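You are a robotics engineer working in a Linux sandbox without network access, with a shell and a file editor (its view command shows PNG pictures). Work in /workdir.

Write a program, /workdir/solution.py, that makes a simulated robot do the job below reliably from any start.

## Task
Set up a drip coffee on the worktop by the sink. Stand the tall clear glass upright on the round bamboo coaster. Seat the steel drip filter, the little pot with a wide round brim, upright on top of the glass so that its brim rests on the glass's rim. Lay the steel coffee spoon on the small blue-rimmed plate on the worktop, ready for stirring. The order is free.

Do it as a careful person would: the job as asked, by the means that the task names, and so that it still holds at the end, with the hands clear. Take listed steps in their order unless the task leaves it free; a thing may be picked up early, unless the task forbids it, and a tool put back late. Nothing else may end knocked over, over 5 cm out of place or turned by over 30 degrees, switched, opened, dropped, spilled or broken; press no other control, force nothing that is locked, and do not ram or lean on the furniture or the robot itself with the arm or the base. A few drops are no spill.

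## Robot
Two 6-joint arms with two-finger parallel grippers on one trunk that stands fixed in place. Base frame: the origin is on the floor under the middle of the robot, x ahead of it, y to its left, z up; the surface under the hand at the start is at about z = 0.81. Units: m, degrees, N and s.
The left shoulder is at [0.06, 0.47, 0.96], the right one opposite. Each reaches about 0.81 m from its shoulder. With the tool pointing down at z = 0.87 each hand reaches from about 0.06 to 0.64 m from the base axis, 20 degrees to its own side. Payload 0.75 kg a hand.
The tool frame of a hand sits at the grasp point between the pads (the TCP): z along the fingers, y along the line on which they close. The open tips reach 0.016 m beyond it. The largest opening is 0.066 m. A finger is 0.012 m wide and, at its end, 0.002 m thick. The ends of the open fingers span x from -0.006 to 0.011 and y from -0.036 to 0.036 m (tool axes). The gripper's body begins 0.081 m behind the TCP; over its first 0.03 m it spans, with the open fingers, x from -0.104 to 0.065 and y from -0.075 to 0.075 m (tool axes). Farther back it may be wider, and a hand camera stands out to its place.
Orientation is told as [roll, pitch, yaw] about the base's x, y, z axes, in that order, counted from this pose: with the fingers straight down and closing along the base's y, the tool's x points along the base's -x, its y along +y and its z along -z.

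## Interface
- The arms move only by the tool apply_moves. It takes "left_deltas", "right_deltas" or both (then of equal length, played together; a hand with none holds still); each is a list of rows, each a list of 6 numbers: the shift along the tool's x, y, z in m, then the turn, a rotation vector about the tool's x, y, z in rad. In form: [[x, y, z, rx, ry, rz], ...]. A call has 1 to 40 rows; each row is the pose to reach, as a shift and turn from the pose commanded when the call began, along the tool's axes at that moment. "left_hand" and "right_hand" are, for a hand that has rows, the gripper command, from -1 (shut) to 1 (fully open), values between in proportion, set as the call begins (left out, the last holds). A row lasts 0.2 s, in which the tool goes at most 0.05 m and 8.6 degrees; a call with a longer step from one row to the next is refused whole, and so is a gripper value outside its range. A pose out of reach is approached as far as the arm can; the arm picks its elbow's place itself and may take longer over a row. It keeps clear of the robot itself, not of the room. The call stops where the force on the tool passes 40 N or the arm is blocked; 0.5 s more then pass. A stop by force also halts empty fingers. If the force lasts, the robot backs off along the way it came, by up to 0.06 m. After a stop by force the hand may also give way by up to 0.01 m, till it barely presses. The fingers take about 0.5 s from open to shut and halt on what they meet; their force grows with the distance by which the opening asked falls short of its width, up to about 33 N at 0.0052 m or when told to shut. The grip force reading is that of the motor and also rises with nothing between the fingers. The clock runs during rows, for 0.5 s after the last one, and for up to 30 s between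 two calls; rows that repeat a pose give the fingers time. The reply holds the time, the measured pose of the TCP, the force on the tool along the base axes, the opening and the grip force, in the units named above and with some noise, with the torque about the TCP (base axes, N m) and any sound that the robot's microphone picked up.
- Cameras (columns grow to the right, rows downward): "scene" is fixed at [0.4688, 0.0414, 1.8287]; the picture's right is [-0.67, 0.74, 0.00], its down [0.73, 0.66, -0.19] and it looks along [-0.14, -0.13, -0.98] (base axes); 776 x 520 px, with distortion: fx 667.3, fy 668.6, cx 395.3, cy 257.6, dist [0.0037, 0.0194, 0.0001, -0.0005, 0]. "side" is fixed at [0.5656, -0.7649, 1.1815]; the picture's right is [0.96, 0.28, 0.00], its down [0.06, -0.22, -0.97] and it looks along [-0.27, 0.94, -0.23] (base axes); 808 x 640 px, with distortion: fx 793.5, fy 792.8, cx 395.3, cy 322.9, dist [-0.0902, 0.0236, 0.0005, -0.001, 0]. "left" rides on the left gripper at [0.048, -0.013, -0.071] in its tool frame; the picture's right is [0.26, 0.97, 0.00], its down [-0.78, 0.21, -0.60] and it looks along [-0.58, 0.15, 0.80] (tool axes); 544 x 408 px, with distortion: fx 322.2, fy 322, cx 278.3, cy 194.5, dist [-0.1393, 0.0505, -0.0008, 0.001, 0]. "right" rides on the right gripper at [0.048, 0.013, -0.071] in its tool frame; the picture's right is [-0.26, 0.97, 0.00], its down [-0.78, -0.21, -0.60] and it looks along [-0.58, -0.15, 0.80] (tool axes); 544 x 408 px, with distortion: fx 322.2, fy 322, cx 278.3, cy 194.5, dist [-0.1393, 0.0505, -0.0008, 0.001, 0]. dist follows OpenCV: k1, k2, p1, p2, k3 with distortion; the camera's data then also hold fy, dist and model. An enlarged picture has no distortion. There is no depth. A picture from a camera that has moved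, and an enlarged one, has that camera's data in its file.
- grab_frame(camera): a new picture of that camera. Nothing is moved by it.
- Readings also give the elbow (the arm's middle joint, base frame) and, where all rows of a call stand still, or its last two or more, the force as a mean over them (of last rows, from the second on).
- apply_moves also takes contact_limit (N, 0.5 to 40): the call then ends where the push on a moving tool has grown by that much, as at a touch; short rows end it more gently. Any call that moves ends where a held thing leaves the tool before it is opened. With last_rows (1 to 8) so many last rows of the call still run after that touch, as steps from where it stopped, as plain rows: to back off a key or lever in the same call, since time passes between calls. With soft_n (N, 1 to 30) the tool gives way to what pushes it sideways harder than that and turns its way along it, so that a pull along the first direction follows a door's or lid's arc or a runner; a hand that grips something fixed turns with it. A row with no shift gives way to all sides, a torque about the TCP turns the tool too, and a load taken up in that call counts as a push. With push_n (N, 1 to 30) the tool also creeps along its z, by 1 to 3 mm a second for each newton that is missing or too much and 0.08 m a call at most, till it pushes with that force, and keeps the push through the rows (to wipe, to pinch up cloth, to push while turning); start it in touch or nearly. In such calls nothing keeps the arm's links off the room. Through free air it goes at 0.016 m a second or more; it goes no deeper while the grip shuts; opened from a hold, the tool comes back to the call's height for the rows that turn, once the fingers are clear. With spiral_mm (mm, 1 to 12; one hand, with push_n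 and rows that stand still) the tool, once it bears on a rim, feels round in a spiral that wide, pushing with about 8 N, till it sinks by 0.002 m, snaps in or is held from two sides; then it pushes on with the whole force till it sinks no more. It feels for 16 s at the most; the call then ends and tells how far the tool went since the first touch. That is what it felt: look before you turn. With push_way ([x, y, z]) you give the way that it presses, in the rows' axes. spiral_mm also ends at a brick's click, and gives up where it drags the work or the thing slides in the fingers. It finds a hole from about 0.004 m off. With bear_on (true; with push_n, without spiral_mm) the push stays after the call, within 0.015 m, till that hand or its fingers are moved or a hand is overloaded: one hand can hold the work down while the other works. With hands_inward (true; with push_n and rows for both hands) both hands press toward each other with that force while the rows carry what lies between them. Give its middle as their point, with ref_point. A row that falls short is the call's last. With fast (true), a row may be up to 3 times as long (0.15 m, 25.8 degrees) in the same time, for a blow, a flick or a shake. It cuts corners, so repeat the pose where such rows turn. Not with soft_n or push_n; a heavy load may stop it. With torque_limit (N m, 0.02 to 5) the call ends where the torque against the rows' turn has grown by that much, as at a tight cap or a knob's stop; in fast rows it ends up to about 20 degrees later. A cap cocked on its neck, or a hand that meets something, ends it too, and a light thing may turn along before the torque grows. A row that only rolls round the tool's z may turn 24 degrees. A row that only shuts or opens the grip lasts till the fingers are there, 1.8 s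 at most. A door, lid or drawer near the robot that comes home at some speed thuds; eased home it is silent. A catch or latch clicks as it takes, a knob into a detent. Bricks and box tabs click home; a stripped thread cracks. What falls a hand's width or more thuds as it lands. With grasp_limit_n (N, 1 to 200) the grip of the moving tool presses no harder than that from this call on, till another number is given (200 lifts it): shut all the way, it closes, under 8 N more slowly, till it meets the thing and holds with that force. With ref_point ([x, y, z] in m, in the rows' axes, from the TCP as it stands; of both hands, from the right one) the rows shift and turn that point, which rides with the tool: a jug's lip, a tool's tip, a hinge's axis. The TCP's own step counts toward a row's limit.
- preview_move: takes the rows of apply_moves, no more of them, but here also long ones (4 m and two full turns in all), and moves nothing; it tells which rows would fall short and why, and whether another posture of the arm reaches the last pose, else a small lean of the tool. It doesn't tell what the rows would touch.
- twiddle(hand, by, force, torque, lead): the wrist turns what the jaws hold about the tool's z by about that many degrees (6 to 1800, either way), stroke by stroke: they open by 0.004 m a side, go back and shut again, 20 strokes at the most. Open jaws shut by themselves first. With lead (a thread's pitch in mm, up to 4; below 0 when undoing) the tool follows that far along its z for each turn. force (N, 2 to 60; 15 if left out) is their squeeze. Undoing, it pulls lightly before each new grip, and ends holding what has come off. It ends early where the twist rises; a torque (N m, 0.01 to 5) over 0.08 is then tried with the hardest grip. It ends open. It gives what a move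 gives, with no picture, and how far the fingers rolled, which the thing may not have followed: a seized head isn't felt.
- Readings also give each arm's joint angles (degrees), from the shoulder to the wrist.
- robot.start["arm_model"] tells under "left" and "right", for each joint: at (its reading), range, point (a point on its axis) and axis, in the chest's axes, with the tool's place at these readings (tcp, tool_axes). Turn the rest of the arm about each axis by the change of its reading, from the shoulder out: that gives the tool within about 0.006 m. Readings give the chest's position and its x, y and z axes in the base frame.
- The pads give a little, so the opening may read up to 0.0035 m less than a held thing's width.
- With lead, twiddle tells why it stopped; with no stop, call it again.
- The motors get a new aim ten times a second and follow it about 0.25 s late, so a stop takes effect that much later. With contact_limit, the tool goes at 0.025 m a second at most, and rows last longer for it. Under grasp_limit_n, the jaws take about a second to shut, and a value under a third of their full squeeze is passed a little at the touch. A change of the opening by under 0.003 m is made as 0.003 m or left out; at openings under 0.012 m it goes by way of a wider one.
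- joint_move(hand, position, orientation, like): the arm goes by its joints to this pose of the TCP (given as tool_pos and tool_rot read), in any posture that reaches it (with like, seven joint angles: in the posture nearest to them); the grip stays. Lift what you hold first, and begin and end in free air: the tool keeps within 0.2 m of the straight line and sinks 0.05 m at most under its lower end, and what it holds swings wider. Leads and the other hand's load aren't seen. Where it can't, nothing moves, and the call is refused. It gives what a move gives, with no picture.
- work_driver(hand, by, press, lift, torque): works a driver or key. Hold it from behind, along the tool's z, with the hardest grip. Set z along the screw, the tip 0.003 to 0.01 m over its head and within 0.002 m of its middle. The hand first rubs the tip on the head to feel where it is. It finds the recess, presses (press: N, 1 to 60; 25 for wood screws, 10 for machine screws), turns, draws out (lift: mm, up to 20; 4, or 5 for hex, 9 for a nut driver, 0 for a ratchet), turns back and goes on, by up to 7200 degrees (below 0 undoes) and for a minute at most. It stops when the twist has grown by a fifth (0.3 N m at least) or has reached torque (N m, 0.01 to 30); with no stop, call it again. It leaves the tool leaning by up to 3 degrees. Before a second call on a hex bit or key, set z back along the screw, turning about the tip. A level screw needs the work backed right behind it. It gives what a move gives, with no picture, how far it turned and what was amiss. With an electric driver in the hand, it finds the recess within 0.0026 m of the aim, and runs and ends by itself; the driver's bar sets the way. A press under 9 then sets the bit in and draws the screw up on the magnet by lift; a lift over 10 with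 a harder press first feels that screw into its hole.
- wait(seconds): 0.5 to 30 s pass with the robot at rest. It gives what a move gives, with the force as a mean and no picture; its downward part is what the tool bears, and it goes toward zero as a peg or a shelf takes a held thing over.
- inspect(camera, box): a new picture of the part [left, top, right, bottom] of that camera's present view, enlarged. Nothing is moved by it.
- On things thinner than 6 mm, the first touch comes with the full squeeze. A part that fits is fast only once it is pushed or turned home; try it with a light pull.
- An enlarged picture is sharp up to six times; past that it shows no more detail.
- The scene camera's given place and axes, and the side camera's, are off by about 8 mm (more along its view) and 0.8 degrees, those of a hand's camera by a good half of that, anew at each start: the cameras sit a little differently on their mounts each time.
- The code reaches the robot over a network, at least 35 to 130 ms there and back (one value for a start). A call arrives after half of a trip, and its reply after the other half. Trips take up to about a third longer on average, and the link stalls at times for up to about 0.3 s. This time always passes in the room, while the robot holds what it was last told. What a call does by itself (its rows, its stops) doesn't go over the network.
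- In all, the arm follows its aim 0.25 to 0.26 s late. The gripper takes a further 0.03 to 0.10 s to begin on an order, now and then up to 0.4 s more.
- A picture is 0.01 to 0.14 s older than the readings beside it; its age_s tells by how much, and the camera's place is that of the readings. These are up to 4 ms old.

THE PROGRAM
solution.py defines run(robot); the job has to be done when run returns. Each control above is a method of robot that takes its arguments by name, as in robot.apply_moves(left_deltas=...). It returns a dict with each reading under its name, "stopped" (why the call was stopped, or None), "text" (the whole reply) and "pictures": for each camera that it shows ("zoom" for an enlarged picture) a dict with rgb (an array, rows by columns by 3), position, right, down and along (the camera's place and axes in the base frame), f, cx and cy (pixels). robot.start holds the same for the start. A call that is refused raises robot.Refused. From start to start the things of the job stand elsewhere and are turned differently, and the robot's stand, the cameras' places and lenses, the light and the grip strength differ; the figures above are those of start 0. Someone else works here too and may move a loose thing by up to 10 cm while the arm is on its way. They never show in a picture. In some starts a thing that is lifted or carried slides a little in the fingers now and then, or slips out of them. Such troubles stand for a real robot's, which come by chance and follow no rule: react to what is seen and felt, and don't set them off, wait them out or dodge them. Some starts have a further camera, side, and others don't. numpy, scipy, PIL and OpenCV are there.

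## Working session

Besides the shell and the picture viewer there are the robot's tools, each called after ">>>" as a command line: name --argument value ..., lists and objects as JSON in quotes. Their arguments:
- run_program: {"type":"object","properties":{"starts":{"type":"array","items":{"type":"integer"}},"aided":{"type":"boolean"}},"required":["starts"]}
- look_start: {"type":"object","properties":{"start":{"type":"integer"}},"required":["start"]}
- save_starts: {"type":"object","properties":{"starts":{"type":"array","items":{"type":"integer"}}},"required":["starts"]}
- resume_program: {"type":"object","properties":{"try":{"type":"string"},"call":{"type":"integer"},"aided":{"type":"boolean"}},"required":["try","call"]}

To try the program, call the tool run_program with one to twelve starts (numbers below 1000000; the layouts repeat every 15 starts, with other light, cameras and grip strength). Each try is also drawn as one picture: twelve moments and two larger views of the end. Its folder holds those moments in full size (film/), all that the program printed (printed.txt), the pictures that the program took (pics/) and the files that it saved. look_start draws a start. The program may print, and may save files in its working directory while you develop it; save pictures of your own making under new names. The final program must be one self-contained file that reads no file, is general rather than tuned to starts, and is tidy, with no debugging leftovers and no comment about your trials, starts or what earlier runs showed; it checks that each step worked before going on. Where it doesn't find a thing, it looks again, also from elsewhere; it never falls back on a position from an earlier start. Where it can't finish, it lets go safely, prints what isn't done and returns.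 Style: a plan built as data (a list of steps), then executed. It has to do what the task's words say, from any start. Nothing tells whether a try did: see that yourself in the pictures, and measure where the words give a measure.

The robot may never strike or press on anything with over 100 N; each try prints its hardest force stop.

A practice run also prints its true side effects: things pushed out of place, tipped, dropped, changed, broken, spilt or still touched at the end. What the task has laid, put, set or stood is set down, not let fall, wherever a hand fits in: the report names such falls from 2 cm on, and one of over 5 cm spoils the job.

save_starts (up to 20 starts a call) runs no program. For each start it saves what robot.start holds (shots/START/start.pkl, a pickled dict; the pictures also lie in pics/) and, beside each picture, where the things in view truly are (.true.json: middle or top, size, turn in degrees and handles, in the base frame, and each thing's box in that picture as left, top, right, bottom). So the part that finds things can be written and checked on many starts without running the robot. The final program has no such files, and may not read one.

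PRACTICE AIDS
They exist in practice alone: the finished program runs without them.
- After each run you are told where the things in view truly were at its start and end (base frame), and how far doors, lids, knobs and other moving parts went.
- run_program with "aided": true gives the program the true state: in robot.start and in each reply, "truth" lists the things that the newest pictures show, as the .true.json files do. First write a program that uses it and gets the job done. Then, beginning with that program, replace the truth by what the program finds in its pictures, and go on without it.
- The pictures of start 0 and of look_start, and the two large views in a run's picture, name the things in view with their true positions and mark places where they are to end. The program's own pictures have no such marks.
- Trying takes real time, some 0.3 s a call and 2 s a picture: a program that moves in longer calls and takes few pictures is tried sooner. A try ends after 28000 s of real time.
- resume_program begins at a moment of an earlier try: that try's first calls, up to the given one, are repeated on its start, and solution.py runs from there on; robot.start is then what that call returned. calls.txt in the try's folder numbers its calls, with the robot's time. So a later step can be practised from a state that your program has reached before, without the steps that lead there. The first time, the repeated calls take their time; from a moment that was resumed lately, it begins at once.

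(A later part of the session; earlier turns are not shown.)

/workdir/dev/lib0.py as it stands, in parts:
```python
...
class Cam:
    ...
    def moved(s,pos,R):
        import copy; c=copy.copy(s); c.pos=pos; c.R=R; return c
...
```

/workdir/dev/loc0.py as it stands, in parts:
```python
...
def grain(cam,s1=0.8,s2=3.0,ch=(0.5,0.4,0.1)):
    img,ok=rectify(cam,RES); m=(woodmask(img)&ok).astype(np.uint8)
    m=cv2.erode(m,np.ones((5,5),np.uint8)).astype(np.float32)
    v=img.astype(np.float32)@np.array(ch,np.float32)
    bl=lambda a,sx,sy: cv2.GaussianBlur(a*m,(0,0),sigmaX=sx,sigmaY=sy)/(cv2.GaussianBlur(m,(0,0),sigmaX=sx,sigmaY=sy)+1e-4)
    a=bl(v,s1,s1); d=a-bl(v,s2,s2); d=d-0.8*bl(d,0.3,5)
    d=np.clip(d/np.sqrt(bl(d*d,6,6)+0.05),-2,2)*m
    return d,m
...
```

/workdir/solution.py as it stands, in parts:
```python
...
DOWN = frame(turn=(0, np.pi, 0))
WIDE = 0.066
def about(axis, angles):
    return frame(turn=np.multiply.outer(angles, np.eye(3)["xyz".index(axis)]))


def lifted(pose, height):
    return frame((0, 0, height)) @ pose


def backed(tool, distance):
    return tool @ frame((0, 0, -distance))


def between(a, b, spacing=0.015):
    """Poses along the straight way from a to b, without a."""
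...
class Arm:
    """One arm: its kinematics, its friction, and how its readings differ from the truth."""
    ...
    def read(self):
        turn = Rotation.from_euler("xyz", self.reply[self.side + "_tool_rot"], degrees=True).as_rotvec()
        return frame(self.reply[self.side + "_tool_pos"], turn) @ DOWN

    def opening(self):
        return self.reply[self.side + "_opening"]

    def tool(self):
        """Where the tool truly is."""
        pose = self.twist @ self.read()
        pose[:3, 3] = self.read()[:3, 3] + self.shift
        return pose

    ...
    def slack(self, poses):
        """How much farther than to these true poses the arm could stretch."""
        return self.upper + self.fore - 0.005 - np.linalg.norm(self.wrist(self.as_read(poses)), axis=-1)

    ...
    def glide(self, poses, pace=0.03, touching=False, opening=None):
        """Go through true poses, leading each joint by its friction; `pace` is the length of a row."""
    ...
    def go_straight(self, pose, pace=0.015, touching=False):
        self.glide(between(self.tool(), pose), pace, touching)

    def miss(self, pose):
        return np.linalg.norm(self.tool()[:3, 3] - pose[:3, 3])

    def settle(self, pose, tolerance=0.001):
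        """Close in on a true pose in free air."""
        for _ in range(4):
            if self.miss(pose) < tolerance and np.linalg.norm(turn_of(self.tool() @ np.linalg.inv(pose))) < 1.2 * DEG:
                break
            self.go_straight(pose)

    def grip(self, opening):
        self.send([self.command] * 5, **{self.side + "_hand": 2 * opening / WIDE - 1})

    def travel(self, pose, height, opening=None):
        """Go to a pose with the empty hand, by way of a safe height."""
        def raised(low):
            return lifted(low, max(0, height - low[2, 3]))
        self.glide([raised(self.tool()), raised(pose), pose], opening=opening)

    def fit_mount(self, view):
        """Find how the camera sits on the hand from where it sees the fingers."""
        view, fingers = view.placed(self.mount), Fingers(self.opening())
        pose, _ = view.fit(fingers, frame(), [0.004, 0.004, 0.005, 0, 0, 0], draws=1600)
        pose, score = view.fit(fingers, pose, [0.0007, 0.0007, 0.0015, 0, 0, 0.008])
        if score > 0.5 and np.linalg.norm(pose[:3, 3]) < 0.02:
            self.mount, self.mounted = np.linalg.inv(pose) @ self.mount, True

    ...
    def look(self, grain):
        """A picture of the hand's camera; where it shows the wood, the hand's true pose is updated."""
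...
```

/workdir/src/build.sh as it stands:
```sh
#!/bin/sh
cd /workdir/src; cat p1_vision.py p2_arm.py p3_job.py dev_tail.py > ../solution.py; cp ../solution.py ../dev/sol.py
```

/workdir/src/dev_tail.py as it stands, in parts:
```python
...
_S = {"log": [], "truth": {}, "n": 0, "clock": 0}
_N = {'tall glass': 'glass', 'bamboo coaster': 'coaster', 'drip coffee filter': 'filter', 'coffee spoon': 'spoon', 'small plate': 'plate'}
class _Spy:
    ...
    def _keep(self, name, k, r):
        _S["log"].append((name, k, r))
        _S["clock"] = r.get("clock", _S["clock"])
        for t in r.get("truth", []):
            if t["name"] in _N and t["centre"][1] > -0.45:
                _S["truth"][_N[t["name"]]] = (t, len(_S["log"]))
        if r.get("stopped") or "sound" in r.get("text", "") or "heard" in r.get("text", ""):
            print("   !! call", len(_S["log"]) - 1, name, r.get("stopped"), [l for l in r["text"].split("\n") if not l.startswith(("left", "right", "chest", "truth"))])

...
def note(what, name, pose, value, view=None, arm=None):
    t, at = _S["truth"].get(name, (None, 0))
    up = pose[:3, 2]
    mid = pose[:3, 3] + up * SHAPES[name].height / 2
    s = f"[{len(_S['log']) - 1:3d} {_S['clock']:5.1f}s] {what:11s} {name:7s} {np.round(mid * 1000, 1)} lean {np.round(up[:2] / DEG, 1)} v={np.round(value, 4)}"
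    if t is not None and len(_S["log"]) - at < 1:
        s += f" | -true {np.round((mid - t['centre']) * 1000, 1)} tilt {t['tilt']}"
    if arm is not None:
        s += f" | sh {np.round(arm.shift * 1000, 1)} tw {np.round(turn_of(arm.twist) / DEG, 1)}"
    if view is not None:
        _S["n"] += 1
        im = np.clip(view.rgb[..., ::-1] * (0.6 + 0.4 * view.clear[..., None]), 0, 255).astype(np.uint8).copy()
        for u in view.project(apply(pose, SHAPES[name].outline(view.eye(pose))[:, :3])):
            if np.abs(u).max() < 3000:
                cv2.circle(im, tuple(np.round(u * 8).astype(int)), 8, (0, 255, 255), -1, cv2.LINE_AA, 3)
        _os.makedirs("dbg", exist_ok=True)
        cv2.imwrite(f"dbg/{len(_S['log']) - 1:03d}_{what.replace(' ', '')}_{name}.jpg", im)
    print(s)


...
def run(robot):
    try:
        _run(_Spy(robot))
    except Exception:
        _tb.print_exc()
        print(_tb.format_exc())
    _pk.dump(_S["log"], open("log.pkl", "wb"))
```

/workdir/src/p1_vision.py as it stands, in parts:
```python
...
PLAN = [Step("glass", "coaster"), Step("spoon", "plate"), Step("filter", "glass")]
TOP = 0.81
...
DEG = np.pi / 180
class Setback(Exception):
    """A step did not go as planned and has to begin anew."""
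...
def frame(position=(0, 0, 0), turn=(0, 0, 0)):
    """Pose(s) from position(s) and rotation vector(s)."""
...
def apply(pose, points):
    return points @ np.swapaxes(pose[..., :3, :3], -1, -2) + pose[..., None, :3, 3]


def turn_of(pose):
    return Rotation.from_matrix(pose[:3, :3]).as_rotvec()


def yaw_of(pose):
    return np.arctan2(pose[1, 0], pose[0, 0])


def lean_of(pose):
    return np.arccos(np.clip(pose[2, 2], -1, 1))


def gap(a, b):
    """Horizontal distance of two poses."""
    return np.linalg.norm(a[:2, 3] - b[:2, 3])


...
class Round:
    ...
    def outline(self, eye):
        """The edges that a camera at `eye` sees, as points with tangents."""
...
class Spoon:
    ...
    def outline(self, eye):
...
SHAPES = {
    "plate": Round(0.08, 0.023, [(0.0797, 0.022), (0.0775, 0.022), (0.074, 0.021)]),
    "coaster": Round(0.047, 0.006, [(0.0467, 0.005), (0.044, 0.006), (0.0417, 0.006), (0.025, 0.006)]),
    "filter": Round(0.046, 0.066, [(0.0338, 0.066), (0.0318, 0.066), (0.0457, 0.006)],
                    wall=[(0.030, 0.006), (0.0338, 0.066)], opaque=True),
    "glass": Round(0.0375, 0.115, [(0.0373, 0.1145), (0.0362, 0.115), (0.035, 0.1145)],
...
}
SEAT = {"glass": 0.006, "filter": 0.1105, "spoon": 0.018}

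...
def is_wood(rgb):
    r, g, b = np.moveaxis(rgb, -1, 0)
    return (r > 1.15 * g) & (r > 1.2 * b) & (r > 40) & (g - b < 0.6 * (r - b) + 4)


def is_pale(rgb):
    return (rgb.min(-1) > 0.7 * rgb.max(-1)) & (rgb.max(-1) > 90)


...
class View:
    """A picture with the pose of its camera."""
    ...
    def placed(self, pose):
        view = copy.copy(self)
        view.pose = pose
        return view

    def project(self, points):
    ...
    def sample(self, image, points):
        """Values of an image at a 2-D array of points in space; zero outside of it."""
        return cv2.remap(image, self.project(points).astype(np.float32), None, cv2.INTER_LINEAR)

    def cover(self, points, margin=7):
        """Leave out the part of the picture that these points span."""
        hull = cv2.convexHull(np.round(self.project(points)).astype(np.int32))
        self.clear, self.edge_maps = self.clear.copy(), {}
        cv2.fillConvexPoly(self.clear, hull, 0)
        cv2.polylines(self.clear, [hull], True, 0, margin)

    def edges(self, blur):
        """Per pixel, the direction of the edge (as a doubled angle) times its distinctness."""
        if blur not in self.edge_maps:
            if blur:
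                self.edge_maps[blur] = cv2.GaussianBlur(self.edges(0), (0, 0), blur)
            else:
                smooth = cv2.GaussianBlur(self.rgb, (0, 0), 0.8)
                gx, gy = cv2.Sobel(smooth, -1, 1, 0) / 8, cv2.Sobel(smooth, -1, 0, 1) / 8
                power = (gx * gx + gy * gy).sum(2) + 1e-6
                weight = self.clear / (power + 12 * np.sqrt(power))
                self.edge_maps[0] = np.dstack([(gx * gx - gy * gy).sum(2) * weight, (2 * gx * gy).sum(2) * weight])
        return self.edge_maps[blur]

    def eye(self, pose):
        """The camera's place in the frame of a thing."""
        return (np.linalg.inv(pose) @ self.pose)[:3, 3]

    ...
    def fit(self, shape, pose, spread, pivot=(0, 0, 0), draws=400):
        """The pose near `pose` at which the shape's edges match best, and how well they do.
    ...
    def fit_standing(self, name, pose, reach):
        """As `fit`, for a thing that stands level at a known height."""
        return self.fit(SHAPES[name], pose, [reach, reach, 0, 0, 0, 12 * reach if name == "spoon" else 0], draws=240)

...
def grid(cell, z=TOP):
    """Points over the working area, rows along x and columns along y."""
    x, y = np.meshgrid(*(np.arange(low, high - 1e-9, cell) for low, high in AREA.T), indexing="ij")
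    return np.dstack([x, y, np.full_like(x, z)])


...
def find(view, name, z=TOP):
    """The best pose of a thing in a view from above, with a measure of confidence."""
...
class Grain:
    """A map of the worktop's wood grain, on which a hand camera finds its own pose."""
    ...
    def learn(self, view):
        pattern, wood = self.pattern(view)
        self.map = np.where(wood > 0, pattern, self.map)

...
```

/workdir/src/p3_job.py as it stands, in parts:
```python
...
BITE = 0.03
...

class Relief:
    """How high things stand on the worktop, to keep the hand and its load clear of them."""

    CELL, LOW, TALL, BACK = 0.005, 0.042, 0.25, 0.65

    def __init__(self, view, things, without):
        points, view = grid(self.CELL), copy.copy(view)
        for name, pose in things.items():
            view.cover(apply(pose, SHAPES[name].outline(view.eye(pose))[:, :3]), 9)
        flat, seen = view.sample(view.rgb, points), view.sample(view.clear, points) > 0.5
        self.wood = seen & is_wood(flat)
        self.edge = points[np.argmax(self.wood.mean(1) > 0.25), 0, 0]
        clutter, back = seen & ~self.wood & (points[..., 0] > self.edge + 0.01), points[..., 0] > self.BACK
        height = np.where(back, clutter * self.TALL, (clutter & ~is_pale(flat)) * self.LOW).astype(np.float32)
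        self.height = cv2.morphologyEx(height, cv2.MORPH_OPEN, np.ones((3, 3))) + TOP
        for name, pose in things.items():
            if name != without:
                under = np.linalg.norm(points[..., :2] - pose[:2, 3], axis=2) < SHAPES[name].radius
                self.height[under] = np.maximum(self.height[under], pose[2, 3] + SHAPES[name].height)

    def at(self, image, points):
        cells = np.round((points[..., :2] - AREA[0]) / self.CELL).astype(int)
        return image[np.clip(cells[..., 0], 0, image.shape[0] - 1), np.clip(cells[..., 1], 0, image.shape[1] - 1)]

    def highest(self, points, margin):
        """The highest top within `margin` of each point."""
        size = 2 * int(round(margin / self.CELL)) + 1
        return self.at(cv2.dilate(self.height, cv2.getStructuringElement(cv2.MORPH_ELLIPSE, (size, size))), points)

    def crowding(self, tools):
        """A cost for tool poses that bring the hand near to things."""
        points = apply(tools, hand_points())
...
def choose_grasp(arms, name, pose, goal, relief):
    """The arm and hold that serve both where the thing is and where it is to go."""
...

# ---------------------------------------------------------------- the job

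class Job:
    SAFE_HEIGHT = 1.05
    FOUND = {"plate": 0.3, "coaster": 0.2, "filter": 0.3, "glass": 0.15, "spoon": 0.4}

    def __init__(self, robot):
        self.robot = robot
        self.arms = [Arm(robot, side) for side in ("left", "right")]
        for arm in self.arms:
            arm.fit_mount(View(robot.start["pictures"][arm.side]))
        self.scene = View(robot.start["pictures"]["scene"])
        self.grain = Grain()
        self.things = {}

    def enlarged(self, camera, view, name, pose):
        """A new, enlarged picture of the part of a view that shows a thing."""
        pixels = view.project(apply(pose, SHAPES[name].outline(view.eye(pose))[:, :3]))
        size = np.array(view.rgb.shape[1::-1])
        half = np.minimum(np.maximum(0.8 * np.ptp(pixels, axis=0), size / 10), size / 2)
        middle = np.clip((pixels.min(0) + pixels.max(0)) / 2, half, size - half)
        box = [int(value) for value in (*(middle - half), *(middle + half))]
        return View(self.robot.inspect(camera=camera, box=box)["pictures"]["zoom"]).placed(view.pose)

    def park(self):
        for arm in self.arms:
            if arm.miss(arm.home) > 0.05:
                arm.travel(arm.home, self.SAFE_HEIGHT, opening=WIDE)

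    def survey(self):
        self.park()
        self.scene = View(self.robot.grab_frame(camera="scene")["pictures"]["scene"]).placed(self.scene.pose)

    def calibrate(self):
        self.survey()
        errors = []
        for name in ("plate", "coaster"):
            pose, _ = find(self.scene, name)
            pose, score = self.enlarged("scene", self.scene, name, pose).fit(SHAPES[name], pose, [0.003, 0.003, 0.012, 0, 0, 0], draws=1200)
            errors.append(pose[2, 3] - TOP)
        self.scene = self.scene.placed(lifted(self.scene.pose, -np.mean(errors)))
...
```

View /workdir/v/a.jpg

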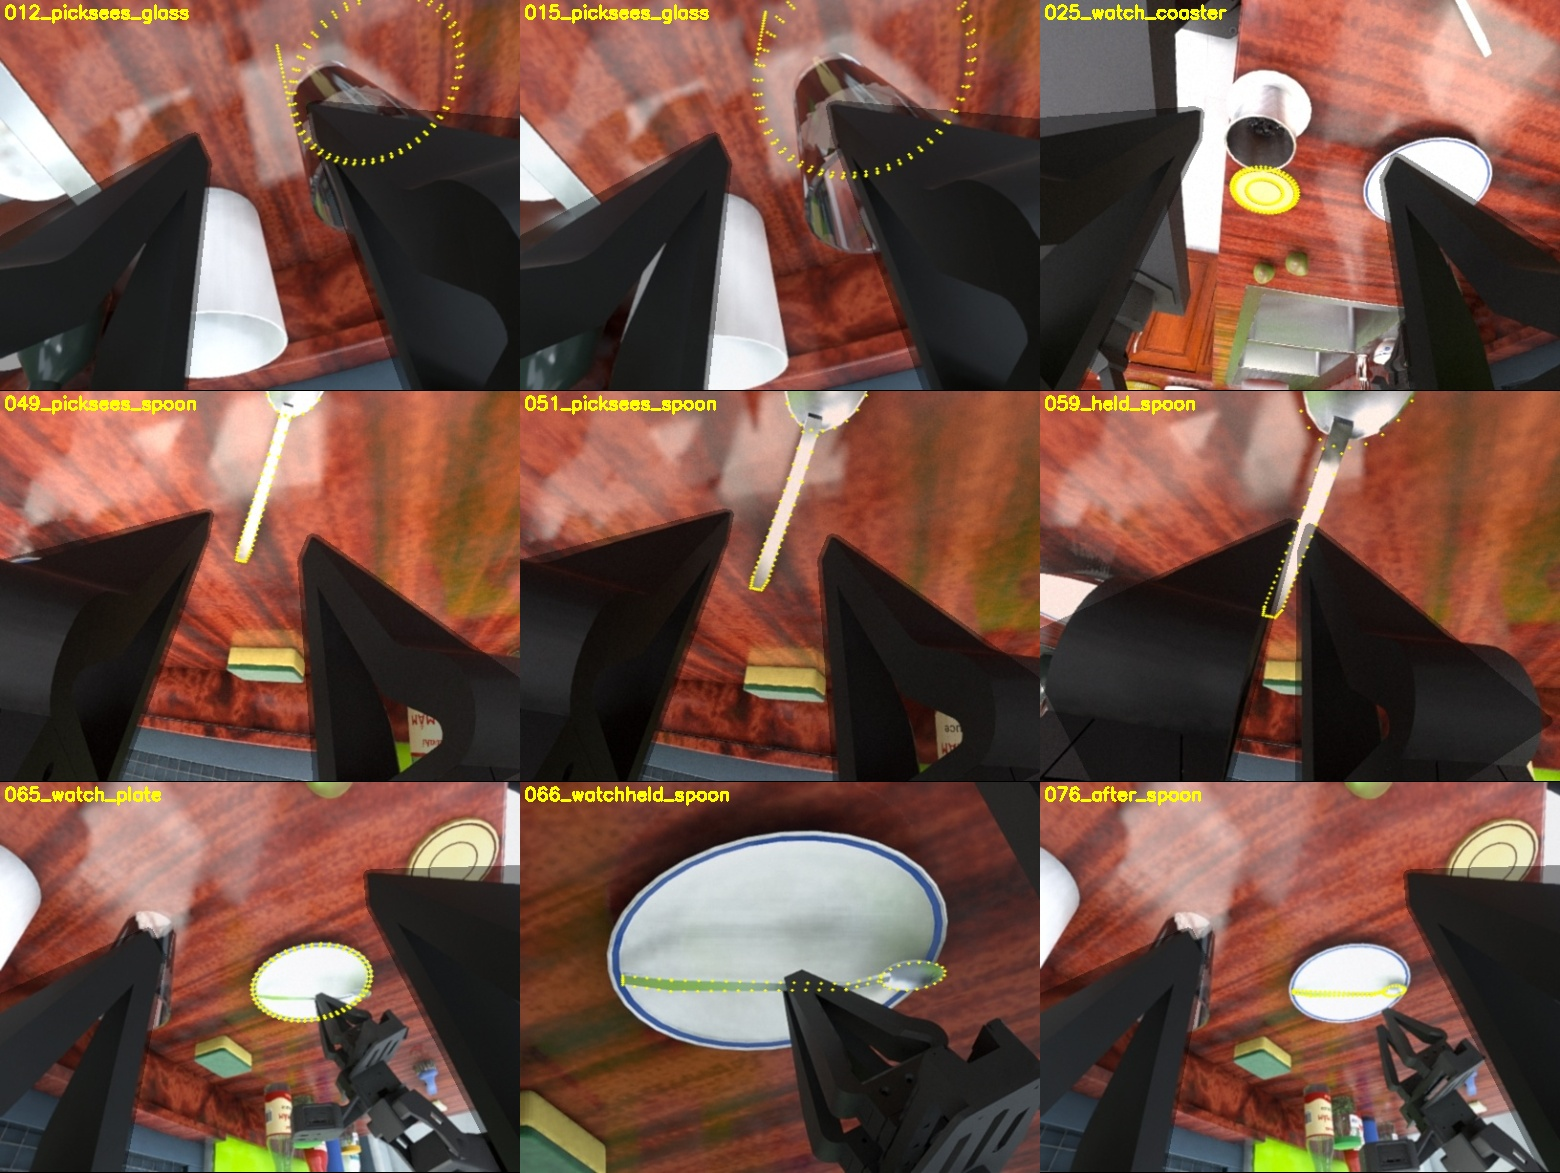

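View /workdir/v/b.jpg

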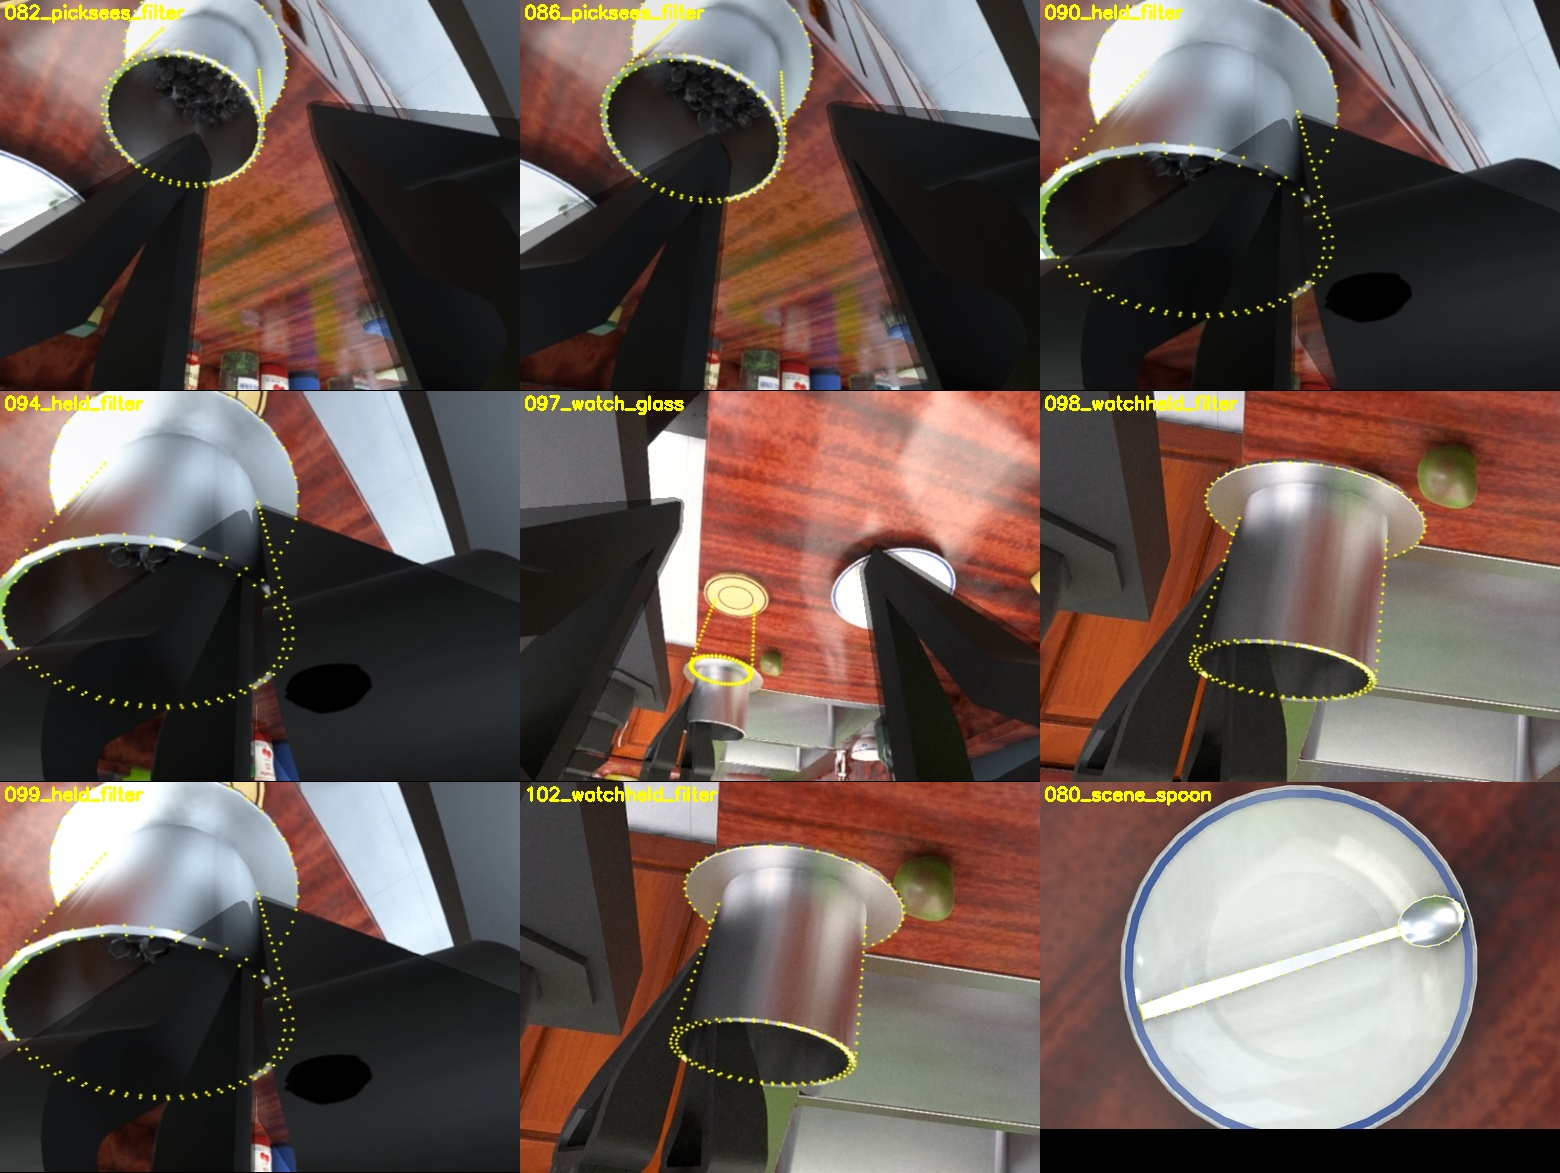

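```bash
cd /workdir/src; cp p3_job.py p3_draft.py.txt
python3 - <<'E'
s=open('p3_job.py').read()
head=s[:s.index('# ---------------------------------------------------------------- the job')]
a=head.index('class Relief:'); b=head.index('    def at(self, image, points):')
head=head[:a]+'''class Relief:
    """How high things stand on the worktop, to keep the hand and its load clear of them."""

    CELL, LOW, TALL, BACK = 0.005, 0.042, 0.25, 0.65

    def __init__(self, view, things):
        self.points, view = grid(self.CELL), view.without(things)
        flat, seen = view.sample(view.rgb, self.points), view.sample(view.clear, self.points) > 0.5
        self.wood, x = seen & is_wood(flat), self.points[..., 0]
        edge = x[np.argmax(self.wood.mean(1) > 0.25), 0]
        clutter = seen & ~self.wood & (x > edge + 0.01)
        height = np.where(x > self.BACK, clutter * self.TALL, (clutter & ~is_pale(flat)) * self.LOW)
        self.clutter = cv2.morphologyEx(height.astype(np.float32), cv2.MORPH_OPEN, np.ones((3, 3))) + TOP
        self.height = self.clutter

    def furnish(self, things, but):
        """Put the things of the job into the relief, but for the one that is to be moved."""
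        self.height = self.clutter.copy()
        for name, pose in things.items():
            if name != but:
                under = np.linalg.norm(self.points[..., :2] - pose[:2, 3], axis=2) < SHAPES[name].radius
                self.height[under] = np.maximum(self.height[under], pose[2, 3] + SHAPES[name].height)

'''+head[b:]
job='''# ---------------------------------------------------------------- the job

Load = namedtuple("Load", "name arm origin")


class Job:
    SAFE_HEIGHT, JAWS, ATTEMPTS = 1.05, 0.034, 9
    FOUND = {"plate": 0.3, "coaster": 0.2, "filter": 0.25, "glass": 0.15, "spoon": 0.4}
    SEEN = {"plate": 0.35, "coaster": 0.3, "filter": 0.3, "glass": 0.22, "spoon": 0.3}
    CENTRED = {"glass": 0.012, "filter": 0.007, "spoon": 0.02}

    def __init__(self, robot):
        self.robot = robot
        self.arms = [Arm(robot, side) for side in ("left", "right")]
        for arm in self.arms:
            arm.fit_mount(View(robot.start["pictures"][arm.side]))
        self.scene = View(robot.start["pictures"]["scene"])
        self.grain, self.relief = Grain(), None
        self.things, self.load, self.hold = {}, None, None

    # ------------------------------------------------------------ looking

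    def new_scene(self):
        return View(self.robot.grab_frame(camera="scene")["pictures"]["scene"]).placed(self.scene.pose)

    def enlarged(self, camera, view, things):
        """A new, enlarged picture of the part of a view that shows some things."""
        pixels = np.vstack([view.project(view.contour(name, pose)) for name, pose in things.items()])
        size = np.array(view.rgb.shape[1::-1])
        half = np.minimum(np.maximum(0.7 * np.ptp(pixels, axis=0), size / 10), size / 2)
        middle = np.clip((pixels.min(0) + pixels.max(0)) / 2, half, size - half)
        box = [int(value) for value in (*(middle - half), *(middle + half))]
        return View(self.robot.inspect(camera=camera, box=box)["pictures"]["zoom"]).placed(view.pose)

    def idle(self):
        return [arm for arm in self.arms if self.load is None or arm is not self.load.arm]

    def park(self):
        for arm in self.idle():
            if arm.miss(arm.home) > 0.05:
                arm.travel(arm.home, self.SAFE_HEIGHT, opening=WIDE)

    def calibrate(self):
        """Set the scene camera's height by the size at which it shows the plate and the coaster."""
        self.park()
        self.scene, errors = self.new_scene(), []
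        for name in ("plate", "coaster"):
            pose, confidence = find(self.scene, name)
            if confidence > self.FOUND[name]:
                view = self.enlarged("scene", self.scene, {name: pose})
                errors.append(view.fit(SHAPES[name], pose, [0.003, 0.003, 0.012, 0, 0, 0], draws=1200)[0][2, 3] - TOP)
        self.scene = self.scene.placed(lifted(self.scene.pose, -np.mean(errors or [0])))
        self.grain.learn(self.scene)

    def outlooks(self):
        """One view of the worktop after another, each with the name of its camera."""
        yield "scene", self.scene
        yield "scene", self.new_scene()
        for arm in self.idle():
            for x, y in ((0.45, 0.2), (0.55, 0.05), (0.4, 0.05)):
                arm.travel(frame((x, y * arm.outward, 1.08)) @ about("y", -0.3) @ DOWN, self.SAFE_HEIGHT, opening=WIDE)
                yield arm.side, arm.look(self.grain)
            self.park()

    def search(self, name, others):
        """The pose of a thing that may be anywhere on the worktop but where the others are."""
        for camera, view in self.outlooks():
            pose, confidence = find(view.without(others), name)
            note("search " + camera, name, pose, confidence)
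            if confidence > self.FOUND[name]:
                pose, score = self.enlarged(camera, view, {name: pose}).fit_standing(name, pose, 0.002)
                note("found", name, pose, score)
                self.park()
                return pose
        raise Setback(f"the {name} is not to be seen")

    def survey(self):
        """Find all things anew; those that were set on others are first looked for there."""
        self.park()
        self.scene, found = self.new_scene(), {}
        for step in reversed(PLAN):
            if step.thing not in found and step.thing in self.things and self.things[step.thing][2, 3] > TOP + 0.003:
                pose = self.things[step.thing]
                view = self.enlarged("scene", self.scene, {step.thing: pose})
                pose, score = view.fit_standing(step.thing, pose, 0.002)
                note("still", step.thing, pose, score, view=view)
                if score > self.SEEN[step.thing]:
                    found[step.thing] = pose
            if step.thing in found:
                found[step.onto] = self.things[step.onto]
        for name in SHAPES:
            if name not in found:
                found[name] = self.search(name, found)
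        self.things = found
        self.grain.learn(self.scene.without(found))
        self.relief = Relief(self.scene, found)

    def goal(self, step):
        return frame(self.things[step.onto][:3, 3] + [0, 0, SEAT[step.thing]])

    def is_done(self, step):
        if step.thing not in self.things or step.onto not in self.things:
            return False
        pose, goal = self.things[step.thing], self.goal(step)
        return gap(pose, goal) < self.CENTRED[step.thing] and abs(pose[2, 3] - goal[2, 3]) < 0.005 and lean_of(pose) < 5 * DEG

    def watch(self, arm, pose):
        """Bring the idle hand to where its camera sees a place from the side."""
        way = pose[:2, 3] - [0.33, 0.7 * arm.outward]
        heading = np.arctan2(way[1], way[0])
        post = frame((*pose[:2, 3], TOP + 0.23), (0, 0, heading)) @ frame((-0.27, 0, 0)) @ about("y", -0.2) @ DOWN
        arm.travel(post, self.SAFE_HEIGHT, opening=WIDE)

    # ------------------------------------------------------------ handling

    def pick(self, name, grasp):
        arm, pose = grasp.arm, grasp.pick
        clear = 0.012 if name == "spoon" else BITE
        arm.travel(backed(pose @ grasp.hold, clear + 0.05), self.SAFE_HEIGHT, opening=self.JAWS)
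        for distance in (clear + 0.015, 0):
            view = arm.look(self.grain)
            pose, score = view.fit_standing(name, pose, 0.003)
            note("pick sees", name, pose, score, view=view, arm=arm)
            if score < self.SEEN[name]:
                raise Setback(f"the {name} is not where it was seen")
            if distance:
                arm.settle(backed(pose @ grasp.hold, distance), 0.002)
        if name == "spoon":
            arm.settle(backed(pose @ grasp.hold, 0.004))
            arm.go_straight(pose @ grasp.hold, 0.006, touching=True)
        else:
            arm.go_straight(pose @ grasp.hold, 0.008)
            arm.settle(pose @ grasp.hold, 0.0015)
        note("at grasp", name, arm.tool() @ np.linalg.inv(grasp.hold), arm.miss(pose @ grasp.hold))
        arm.grip(0)
        note("shut", name, arm.tool() @ np.linalg.inv(grasp.hold), arm.opening())
        self.load, self.hold = Load(name, arm, pose), grasp.hold
        arm.go_straight(lifted(pose, 0.02) @ grasp.hold, 0.008)
        self.check_hold()

    def held(self):
        return self.load.arm.tool() @ np.linalg.inv(self.hold)

    def check_hold(self):
        """See in the hand's camera how the thing sits in the fingers now."""
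        name, arm, _ = self.load
        view = arm.look(self.grain)
        spread = [0.004, 0.0007, 0.002, 0, 0.06, 0.03] if name == "spoon" else [0.003, 0.002, 0.003, 0.06, 0.06, 0]
        pose, score = view.fit(SHAPES[name], self.held(), spread, self.hold[:3, 3], draws=800)
        note("held", name, pose, np.r_[score, arm.opening(), turn_of(np.linalg.inv(self.held()) @ pose) / DEG], view=view, arm=arm)
        if arm.opening() < 0.0008:
            self.load = None
            raise Setback(f"the {name} is not in the fingers")
        if score > self.SEEN[name]:
            self.hold = np.linalg.inv(pose) @ arm.tool()

    def carry(self, place):
        """Take the load to just above a place, no higher than the things on the way ask for."""
        name, arm, _ = self.load
        start = self.held()
        way = np.array(between(start, place))[:, :3, 3]
        height = max(self.relief.highest(way, SHAPES[name].radius + 0.015).max(), place[2, 3]) + 0.02
        knots = [arm.tool()] + [frame((*p[:2, 3], height), (0, 0, yaw_of(p))) @ self.hold for p in (start, place)]
        arm.glide([p for a, b in zip(knots, knots[1:]) for p in between(a, b)], 0.018)
        self.check_hold()

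    def set_down(self, place):
        name, arm, _ = self.load
        for depth in (0.001, 0.003, 0.005):
            arm.go_straight(lifted(place, -depth) @ self.hold, 0.004, touching=True)
            note("down", name, self.held(), depth)
            if self.held()[2, 3] > place[2, 3] - depth + 0.0015:
                break
        arm.grip(self.JAWS)
        self.load, self.things[name] = None, place
        arm.go_straight(backed(arm.tool(), 0.06), 0.012)

    def put_back(self):
        """Set the load down where it was taken from."""
        place = self.load.origin
        self.carry(place)
        self.load.arm.settle(lifted(place, 0.005) @ self.hold, 0.002)
        self.set_down(place)

    def confirm(self, view, name):
        pose, score = view.fit_standing(name, self.things[name], 0.002)
        note("confirm", name, pose, score, view=view)
        if score < self.SEEN[name]:
            raise Setback(f"the {name} is not where it was seen")
        self.things[name] = pose

    def perform(self, step):
        name = step.thing
        self.relief.furnish(self.things, but=name)
        grasp = choose_grasp(self.arms, name, self.things[name], self.goal(step), self.relief)
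        arm = grasp.arm
        note("grasp " + arm.side, name, grasp.pick, np.round([yaw_of(grasp.pick) / DEG, yaw_of(grasp.place) / DEG, 180 - lean_of(grasp.hold) / DEG, grasp.hold[1, 3], arm.slack(grasp.pick @ grasp.hold), arm.slack(grasp.place @ grasp.hold)], 3))
        self.pick(name, grasp)
        place, (other,) = grasp.place, self.idle()
        self.carry(place)
        self.watch(other, place)
        sight = other.look(self.grain)
        self.confirm(sight, step.onto)
        for above in (0.012, 0.005):
            arm.settle(lifted(place, above) @ self.hold, 0.0015)
            self.check_hold()
            view = self.enlarged(other.side, sight, {name: self.held(), step.onto: self.things[step.onto]})
            self.confirm(view, step.onto)
            place = self.goal(step) @ about("z", yaw_of(place))
            pose, score = view.fit(SHAPES[name], self.held(), [0.002, 0.002, 0.002, 0, 0, 0])
            note("watch held", name, pose, score)
            if score > self.SEEN[name]:
                self.hold = np.linalg.inv(pose) @ arm.tool()
        arm.settle(lifted(place, 0.005) @ self.hold, 0.0015)
        self.set_down(place)
        view = self.enlarged(other.side, sight, {name: place, step.onto: self.things[step.onto]})
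        pose, score = view.fit(SHAPES[name], place, [0.002, 0.002, 0.001, 0.02, 0.02, 0.02 * (name == "spoon")])
        note("after", name, pose, score, view=view, arm=other)

    def execute(self, plan):
        self.calibrate()
        for attempt in range(self.ATTEMPTS):
            try:
                self.survey()
                pending = [step for step in plan if not self.is_done(step)]
                if not pending:
                    break
                self.perform(pending[0])
            except (Setback, self.robot.Refused) as setback:
                print("Setback:", setback)
                if self.load:
                    self.put_back()
        self.park()
        for step in plan:
            print(f"{step.thing} on the {step.onto}:", "done" if self.is_done(step) else "NOT done")


def run(robot):
    Job(robot).execute(PLAN)
'''
open('p3_job.py','w').write(head+job)
v=open('p1_vision.py').read()
v=v.replace('''    def edges(self, blur):''','''    def contour(self, name, pose):
        return apply(pose, SHAPES[name].outline(self.eye(pose))[:, :3])

    def without(self, things):
        """The view with some things left out."""
        view = copy.copy(self)
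        for name, pose in things.items():
            view.cover(self.contour(name, pose))
        return view

    def edges(self, blur):''')
v=v.replace('"spoon": 0.018}','"spoon": 0.02}')
open('p1_vision.py','w').write(v)
d=open('dev_tail.py').read()
d=d.replace('''                _S["truth"][_N[t["name"]]] = (t, len(_S["log"]))
''','''                n = _N[t["name"]]
                old = _S["truth"].get(n)
                if old and n != _S.get("held") and np.linalg.norm(np.subtract(old[0]["centre"], t["centre"])) > 0.004:
                    print("   >> MOVED", n, "call", len(_S["log"]) - 1, name, old[0]["centre"], "->", t["centre"], "tilt", t["tilt"], "last seen at call", old[1] - 1)
                _S["truth"][n] = (t, len(_S["log"]))
''')
d=d.replace('''    up = pose[:3, 2]
''','''    up = pose[:3, 2]
    np.set_printoptions(suppress=True, linewidth=200)
    if what == "at grasp":
        _S["held"] = name
    if what in ("still", "found"):
        _S["held"] = None
''')
d=d.replace('''    _pk.dump(''','''    for _ in range(28):
        print("." * 150)
    _pk.dump(''') if False else d
open('dev_tail.py','w').write(d)
E
sh build.sh; python3 -c "import ast;ast.parse(open('/workdir/solution.py').read())"
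```

```text
(no output)
```

>>> run_program --starts '[0,1]' --aided true

```text
start 0: the program ran to its end; ended at 438 s after 220 calls; force stops 0; side effects: none; picture: runs/008_start0/film.png
truly, at the start (base frame, m): tall glass middle [0.57, -0.18, 0.868], turned 31.0 degrees; bamboo coaster middle [0.308, -0.092, 0.813], turned 112.0 degrees; drip coffee filter middle [0.293, 0.041, 0.843], turned -162.0 degrees; coffee spoon middle [0.419, 0.2, 0.815], turned 148.0 degrees; small plate middle [0.505, -0.006, 0.821], turned -4.0 degrees; muddy lime middle [0.391, -0.24, 0.829], turned -90.0 degrees; muddy lime middle [0.341, -0.3, 0.828], turned -90.0 degrees
truly, at the end (base frame, m): tall glass middle [0.302, -0.092, 0.874], turned 69.0 degrees; bamboo coaster middle [0.308, -0.092, 0.813], turned 112.0 degrees; drip coffee filter middle [0.293, 0.041, 0.843], turned -162.0 degrees; coffee spoon middle [0.509, -0.024, 0.83], turned 131.0 degrees; small plate middle [0.505, -0.006, 0.821], turned -4.0 degrees; dish brush middle [0.4, 0.5, 0.83], turned -90.0 degrees; muddy lime middle [0.341, -0.3, 0.828], turned -90.0 degrees; muddy lime middle [0.391, -0.24, 0.829], turned -90.0 degrees; wiping cloth middle [0.49, 0.801, 0.816], its own corners [[0.371, 0.836, 0.813], [0.372, 0.832, 0.82], [0.589, 0.868, 0.819], [0.588, 0.872, 0.813]], 53% lying open; tomato ketchup bottle flip lid middle [0.73, 0.535, 1.01], turned to -0.0 degrees (shut 0.0, open 150.0); flask cup middle [0.73, 0.64, 1.042], turned -90.0 degrees
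truly, parts that move: soap pump slides from 0 (shut) to 14 (open) mm: -0 at the start, -0 to -0 on the way, -0 at the end; top window-side drawer slides from 0 (shut) to 360 (open) mm: -0 at the start, -0 to -0 on the way, -0 at the end; tomato ketchup bottle flip lid turns from 0 (shut) to 150 (open) degrees: -0 at the start, -0 to -0 on the way, -0 at the end
 tilt 6
[186 354.1s] search scene spoon   [770.6 -97.  815. ] lean [0. 0.] v=0.2503 | -true [261.6 -73.  -15. ] tilt 6
[188 363.4s] search left spoon   [769.2 350.3 815. ] lean [-0.  0.] v=0.2289 | -true [260.2 374.3 -15. ] tilt 6
[190 367.8s] search left spoon   [730.  506.1 815. ] lean [0. 0.] v=0.2435 | -true [221.  530.1 -15. ] tilt 6
[192 371.2s] search left spoon   [702.6 551.1 815. ] lean [0. 0.] v=0.2058 | -true [193.6 575.1 -15. ] tilt 6
[195 383.0s] search right spoon   [ 792.5 -447.1  815. ] lean [0. 0.] v=0.267 | -true [ 283.5 -423.1  -15. ] tilt 6
[197 387.2s] search right spoon   [693.1 142.9 815. ] lean [ 0. -0.] v=0.1487 | -true [184.1 166.9 -15. ] tilt 6
[199 390.3s] search right spoon   [543.7 131.5 815. ] lean [0. 0.] v=0.0937 | -true [ 34.7 155.5 -15. ] tilt 6
Setback: the spoon is not to be seen
[202 397.3s] still       spoon   [497.9 -22.8 835. ] lean [0. 0.] v=0.2449 | -true [-11.1   1.2   5. ] tilt 6
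[203 397.3s] still       glass   [ 294.8 -105.9  873.5] lean [0. 0.] v=0.4841 | -true [ -7.2 -13.9  -0.5] tilt 0
[203 397.3s] search scene plate   [498.6 -20.1 821.5] lean [0. 0.] v=0.7171 | -true [ -6.4 -14.1   0.5] tilt 0
[204 397.3s] found       plate   [498.1 -19.3 821.5] lean [0. 0.] v=0.778 | -true [ -6.9 -13.3   0.5] tilt 0
[204 397.3s] search scene filter  [285.6  28.1 843. ] lean [0. 0.] v=0.7509 | -true [ -7.4 -12.9   0. ] tilt 0
[205 397.3s] found       filter  [286.8  27.8 843. ] lean [0. 0.] v=0.6816 | -true [ -6.2 -13.2   0. ] tilt 0
[205 397.3s] search scene spoon   [767.7 -87.3 815. ] lean [0. 0.] v=0.2547 | -true [258.7 -63.3 -15. ] tilt 6
[206 397.3s] search scene spoon   [767.9 -87.4 815. ] lean [0. 0.] v=0.2563 | -true [258.9 -63.4 -15. ] tilt 6
[208 405.8s] search left spoon   [782.4 355.4 815. ] lean [0. 0.] v=0.27 | -true [273.4 379.4 -15. ] tilt 6
[210 409.7s] search left spoon   [723.2 499.9 815. ] lean [0. 0.] v=0.1912 | -true [214.2 523.9 -15. ] tilt 6
[212 412.6s] search left spoon   [702.7 552.1 815. ] lean [0. 0.] v=0.2098 | -true [193.7 576.1 -15. ] tilt 6
[215 423.9s] search right spoon   [ 788.5 -444.8  815. ] lean [0. 0.] v=0.2652 | -true [ 279.5 -420.8  -15. ] tilt 6
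[217 427.6s] search right spoon   [672.9 118.1 815. ] lean [0. 0.] v=0.1531 | -true [163.9 142.1 -15. ] tilt 6
[219 430.5s] search right spoon   [542.9 131.7 815. ] lean [0. 0.] v=0.0914 | -true [ 33.9 155.7 -15. ] tilt 6
Setback: the spoon is not to be seen
glass on the coaster: done
spoon on the plate: done
filter on the glass: NOT done

start 1: the program ran to its end; ended at 201 s after 111 calls; force stops 1, the hardest at 40 N; side effects: sink glass tipped; picture: runs/008_start1/film.png
truly, at the start (base frame, m): tall glass middle [0.59, -0.158, 0.868], turned -54.0 degrees; bamboo coaster middle [0.31, -0.094, 0.813], turned -38.0 degrees; drip coffee filter middle [0.337, 0.073, 0.843], turned -130.0 degrees; coffee spoon middle [0.478, 0.217, 0.815], turned -2.0 degrees; small plate middle [0.531, 0.08, 0.821], turned 48.0 degrees; muddy lime middle [0.42, -0.151, 0.829], turned -90.0 degrees; sink tap spout middle [0.692, -0.862, 1.154], turned to 0.0 degrees (shut 0.0, open 60.0); muddy lime middle [0.37, -0.211, 0.828], turned -90.0 degrees; bag of lemons middle [0.744, -0.598, 1.236], turned -90.0 degrees
truly, at the end (base frame, m): tall glass middle [0.507, -0.22, 0.841], turned -56.0 degrees; bamboo coaster middle [0.31, -0.094, 0.813], turned -38.0 degrees; drip coffee filter middle [0.337, 0.073, 0.843], turned -130.0 degrees; coffee spoon middle [0.478, 0.217, 0.815], turned -2.0 degrees; small plate middle [0.531, 0.08, 0.821], turned 48.0 degrees; dish brush middle [0.4, 0.5, 0.83], turned -90.0 degrees; muddy lime middle [0.37, -0.211, 0.828], turned -90.0 degrees
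truly, parts that move: sink tap spout turns from 0 (shut) to 60 (open) degrees: 0 at the start, 0 to 0 on the way, 0 at the end; top window-side drawer slides from 0 (shut) to 360 (open) mm: -0 at the start, -0 to -0 on the way, -0 at the end; soap pump slides from 0 (shut) to 14 (open) mm: -0 at the start, -0 to -0 on the way, -0 at the end
0. 0.] v=0.6722 | -true [-4.  -4.1  0. ] tilt 0
[ 97 171.2s] found       filter  [333.8  66.8 843. ] lean [0. 0.] v=0.7887 | -true [-3.2 -6.2  0. ] tilt 0
[ 97 171.2s] search scene glass   [ 249.6 -167.2  867.5] lean [0. 0.] v=0.1804 | -true [-257.4   52.8   26.5] tilt 86
[ 98 171.2s] found       glass   [ 254.2 -170.6  867.5] lean [0. 0.] v=0.085 | -true [-252.8   49.4   26.5] tilt 86
[ 98 171.2s] search scene spoon   [473.  211.5 815. ] lean [-0. -0.] v=0.7686 | -true [-5.  -5.5  0. ] tilt 0
[ 99 171.2s] found       spoon   [473.9 211.4 815. ] lean [0. 0.] v=0.7482 | -true [-4.1 -5.6  0. ] tilt 0
[ 99 171.2s] grasp right glass   [ 254.2 -170.6  867.5] lean [0. 0.] v=[40.    50.     5.231 -0.035  0.211  0.118] | -true [-252.8   49.4   26.5] tilt 86
[101 181.9s] pick sees   glass   [ 264.6 -162.4  867.5] lean [0. 0.] v=0.1202 | -true [-242.4   57.6   26.5] tilt 86 | sh [-7.6  1.   1.7] tw [ 2.7 -0.4 -2.8]
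Setback: the glass is not where it was seen
[103 187.2s] search scene plate   [527.2  74.2 821.5] lean [0. 0.] v=0.7476 | -true [-3.8 -5.8  0.5] tilt 0
[104 187.2s] found       plate   [528.1  73.6 821.5] lean [0. 0.] v=0.8328 | -true [-2.9 -6.4  0.5] tilt 0
[104 187.2s] search scene coaster [307.2 -97.8 813. ] lean [0. 0.] v=0.59 | -true [-2.8 -3.8  0. ] tilt 0
[105 187.2s] found       coaster [ 307.1 -100.1  813. ] lean [0. 0.] v=0.7805 | -true [-2.9 -6.1  0. ] tilt 0
[105 187.2s] search scene filter  [333.   68.9 843. ] lean [0. 0.] v=0.6745 | -true [-4.  -4.1  0. ] tilt 0
[106 187.2s] found       filter  [333.8  66.8 843. ] lean [0. 0.] v=0.7887 | -true [-3.2 -6.2  0. ] tilt 0
[106 187.2s] search scene glass   [322.5 240.2 867.5] lean [0. 0.] v=0.1823 | -true [-184.5  460.2   26.5] tilt 86
[107 187.2s] found       glass   [323.9 239.5 867.5] lean [0. 0.] v=0.0903 | -true [-183.1  459.5   26.5] tilt 86
[107 187.2s] search scene spoon   [472.9 211.5 815. ] lean [0. 0.] v=0.7687 | -true [-5.1 -5.5 -0. ] tilt 0
[108 187.2s] found       spoon   [473.9 211.4 815. ] lean [0. 0.] v=0.7487 | -true [-4.1 -5.6 -0. ] tilt 0
[108 187.2s] grasp left  glass   [323.9 239.5 867.5] lean [0. 0.] v=[-30.    -40.     20.646   0.035   0.289   0.042] | -true [-183.1  459.5   26.5] tilt 86
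[110 196.6s] pick sees   glass   [320.2 246.5 867.5] lean [0. 0.] v=0.0571 | -true [-186.8  466.5   26.5] tilt 86 | sh [-4.6 -8.9  0.2] tw [ 0.5 -1.2  0.9]
Setback: the glass is not where it was seen
glass on the coaster: NOT done
spoon on the plate: NOT done
filter on the glass: NOT done
```

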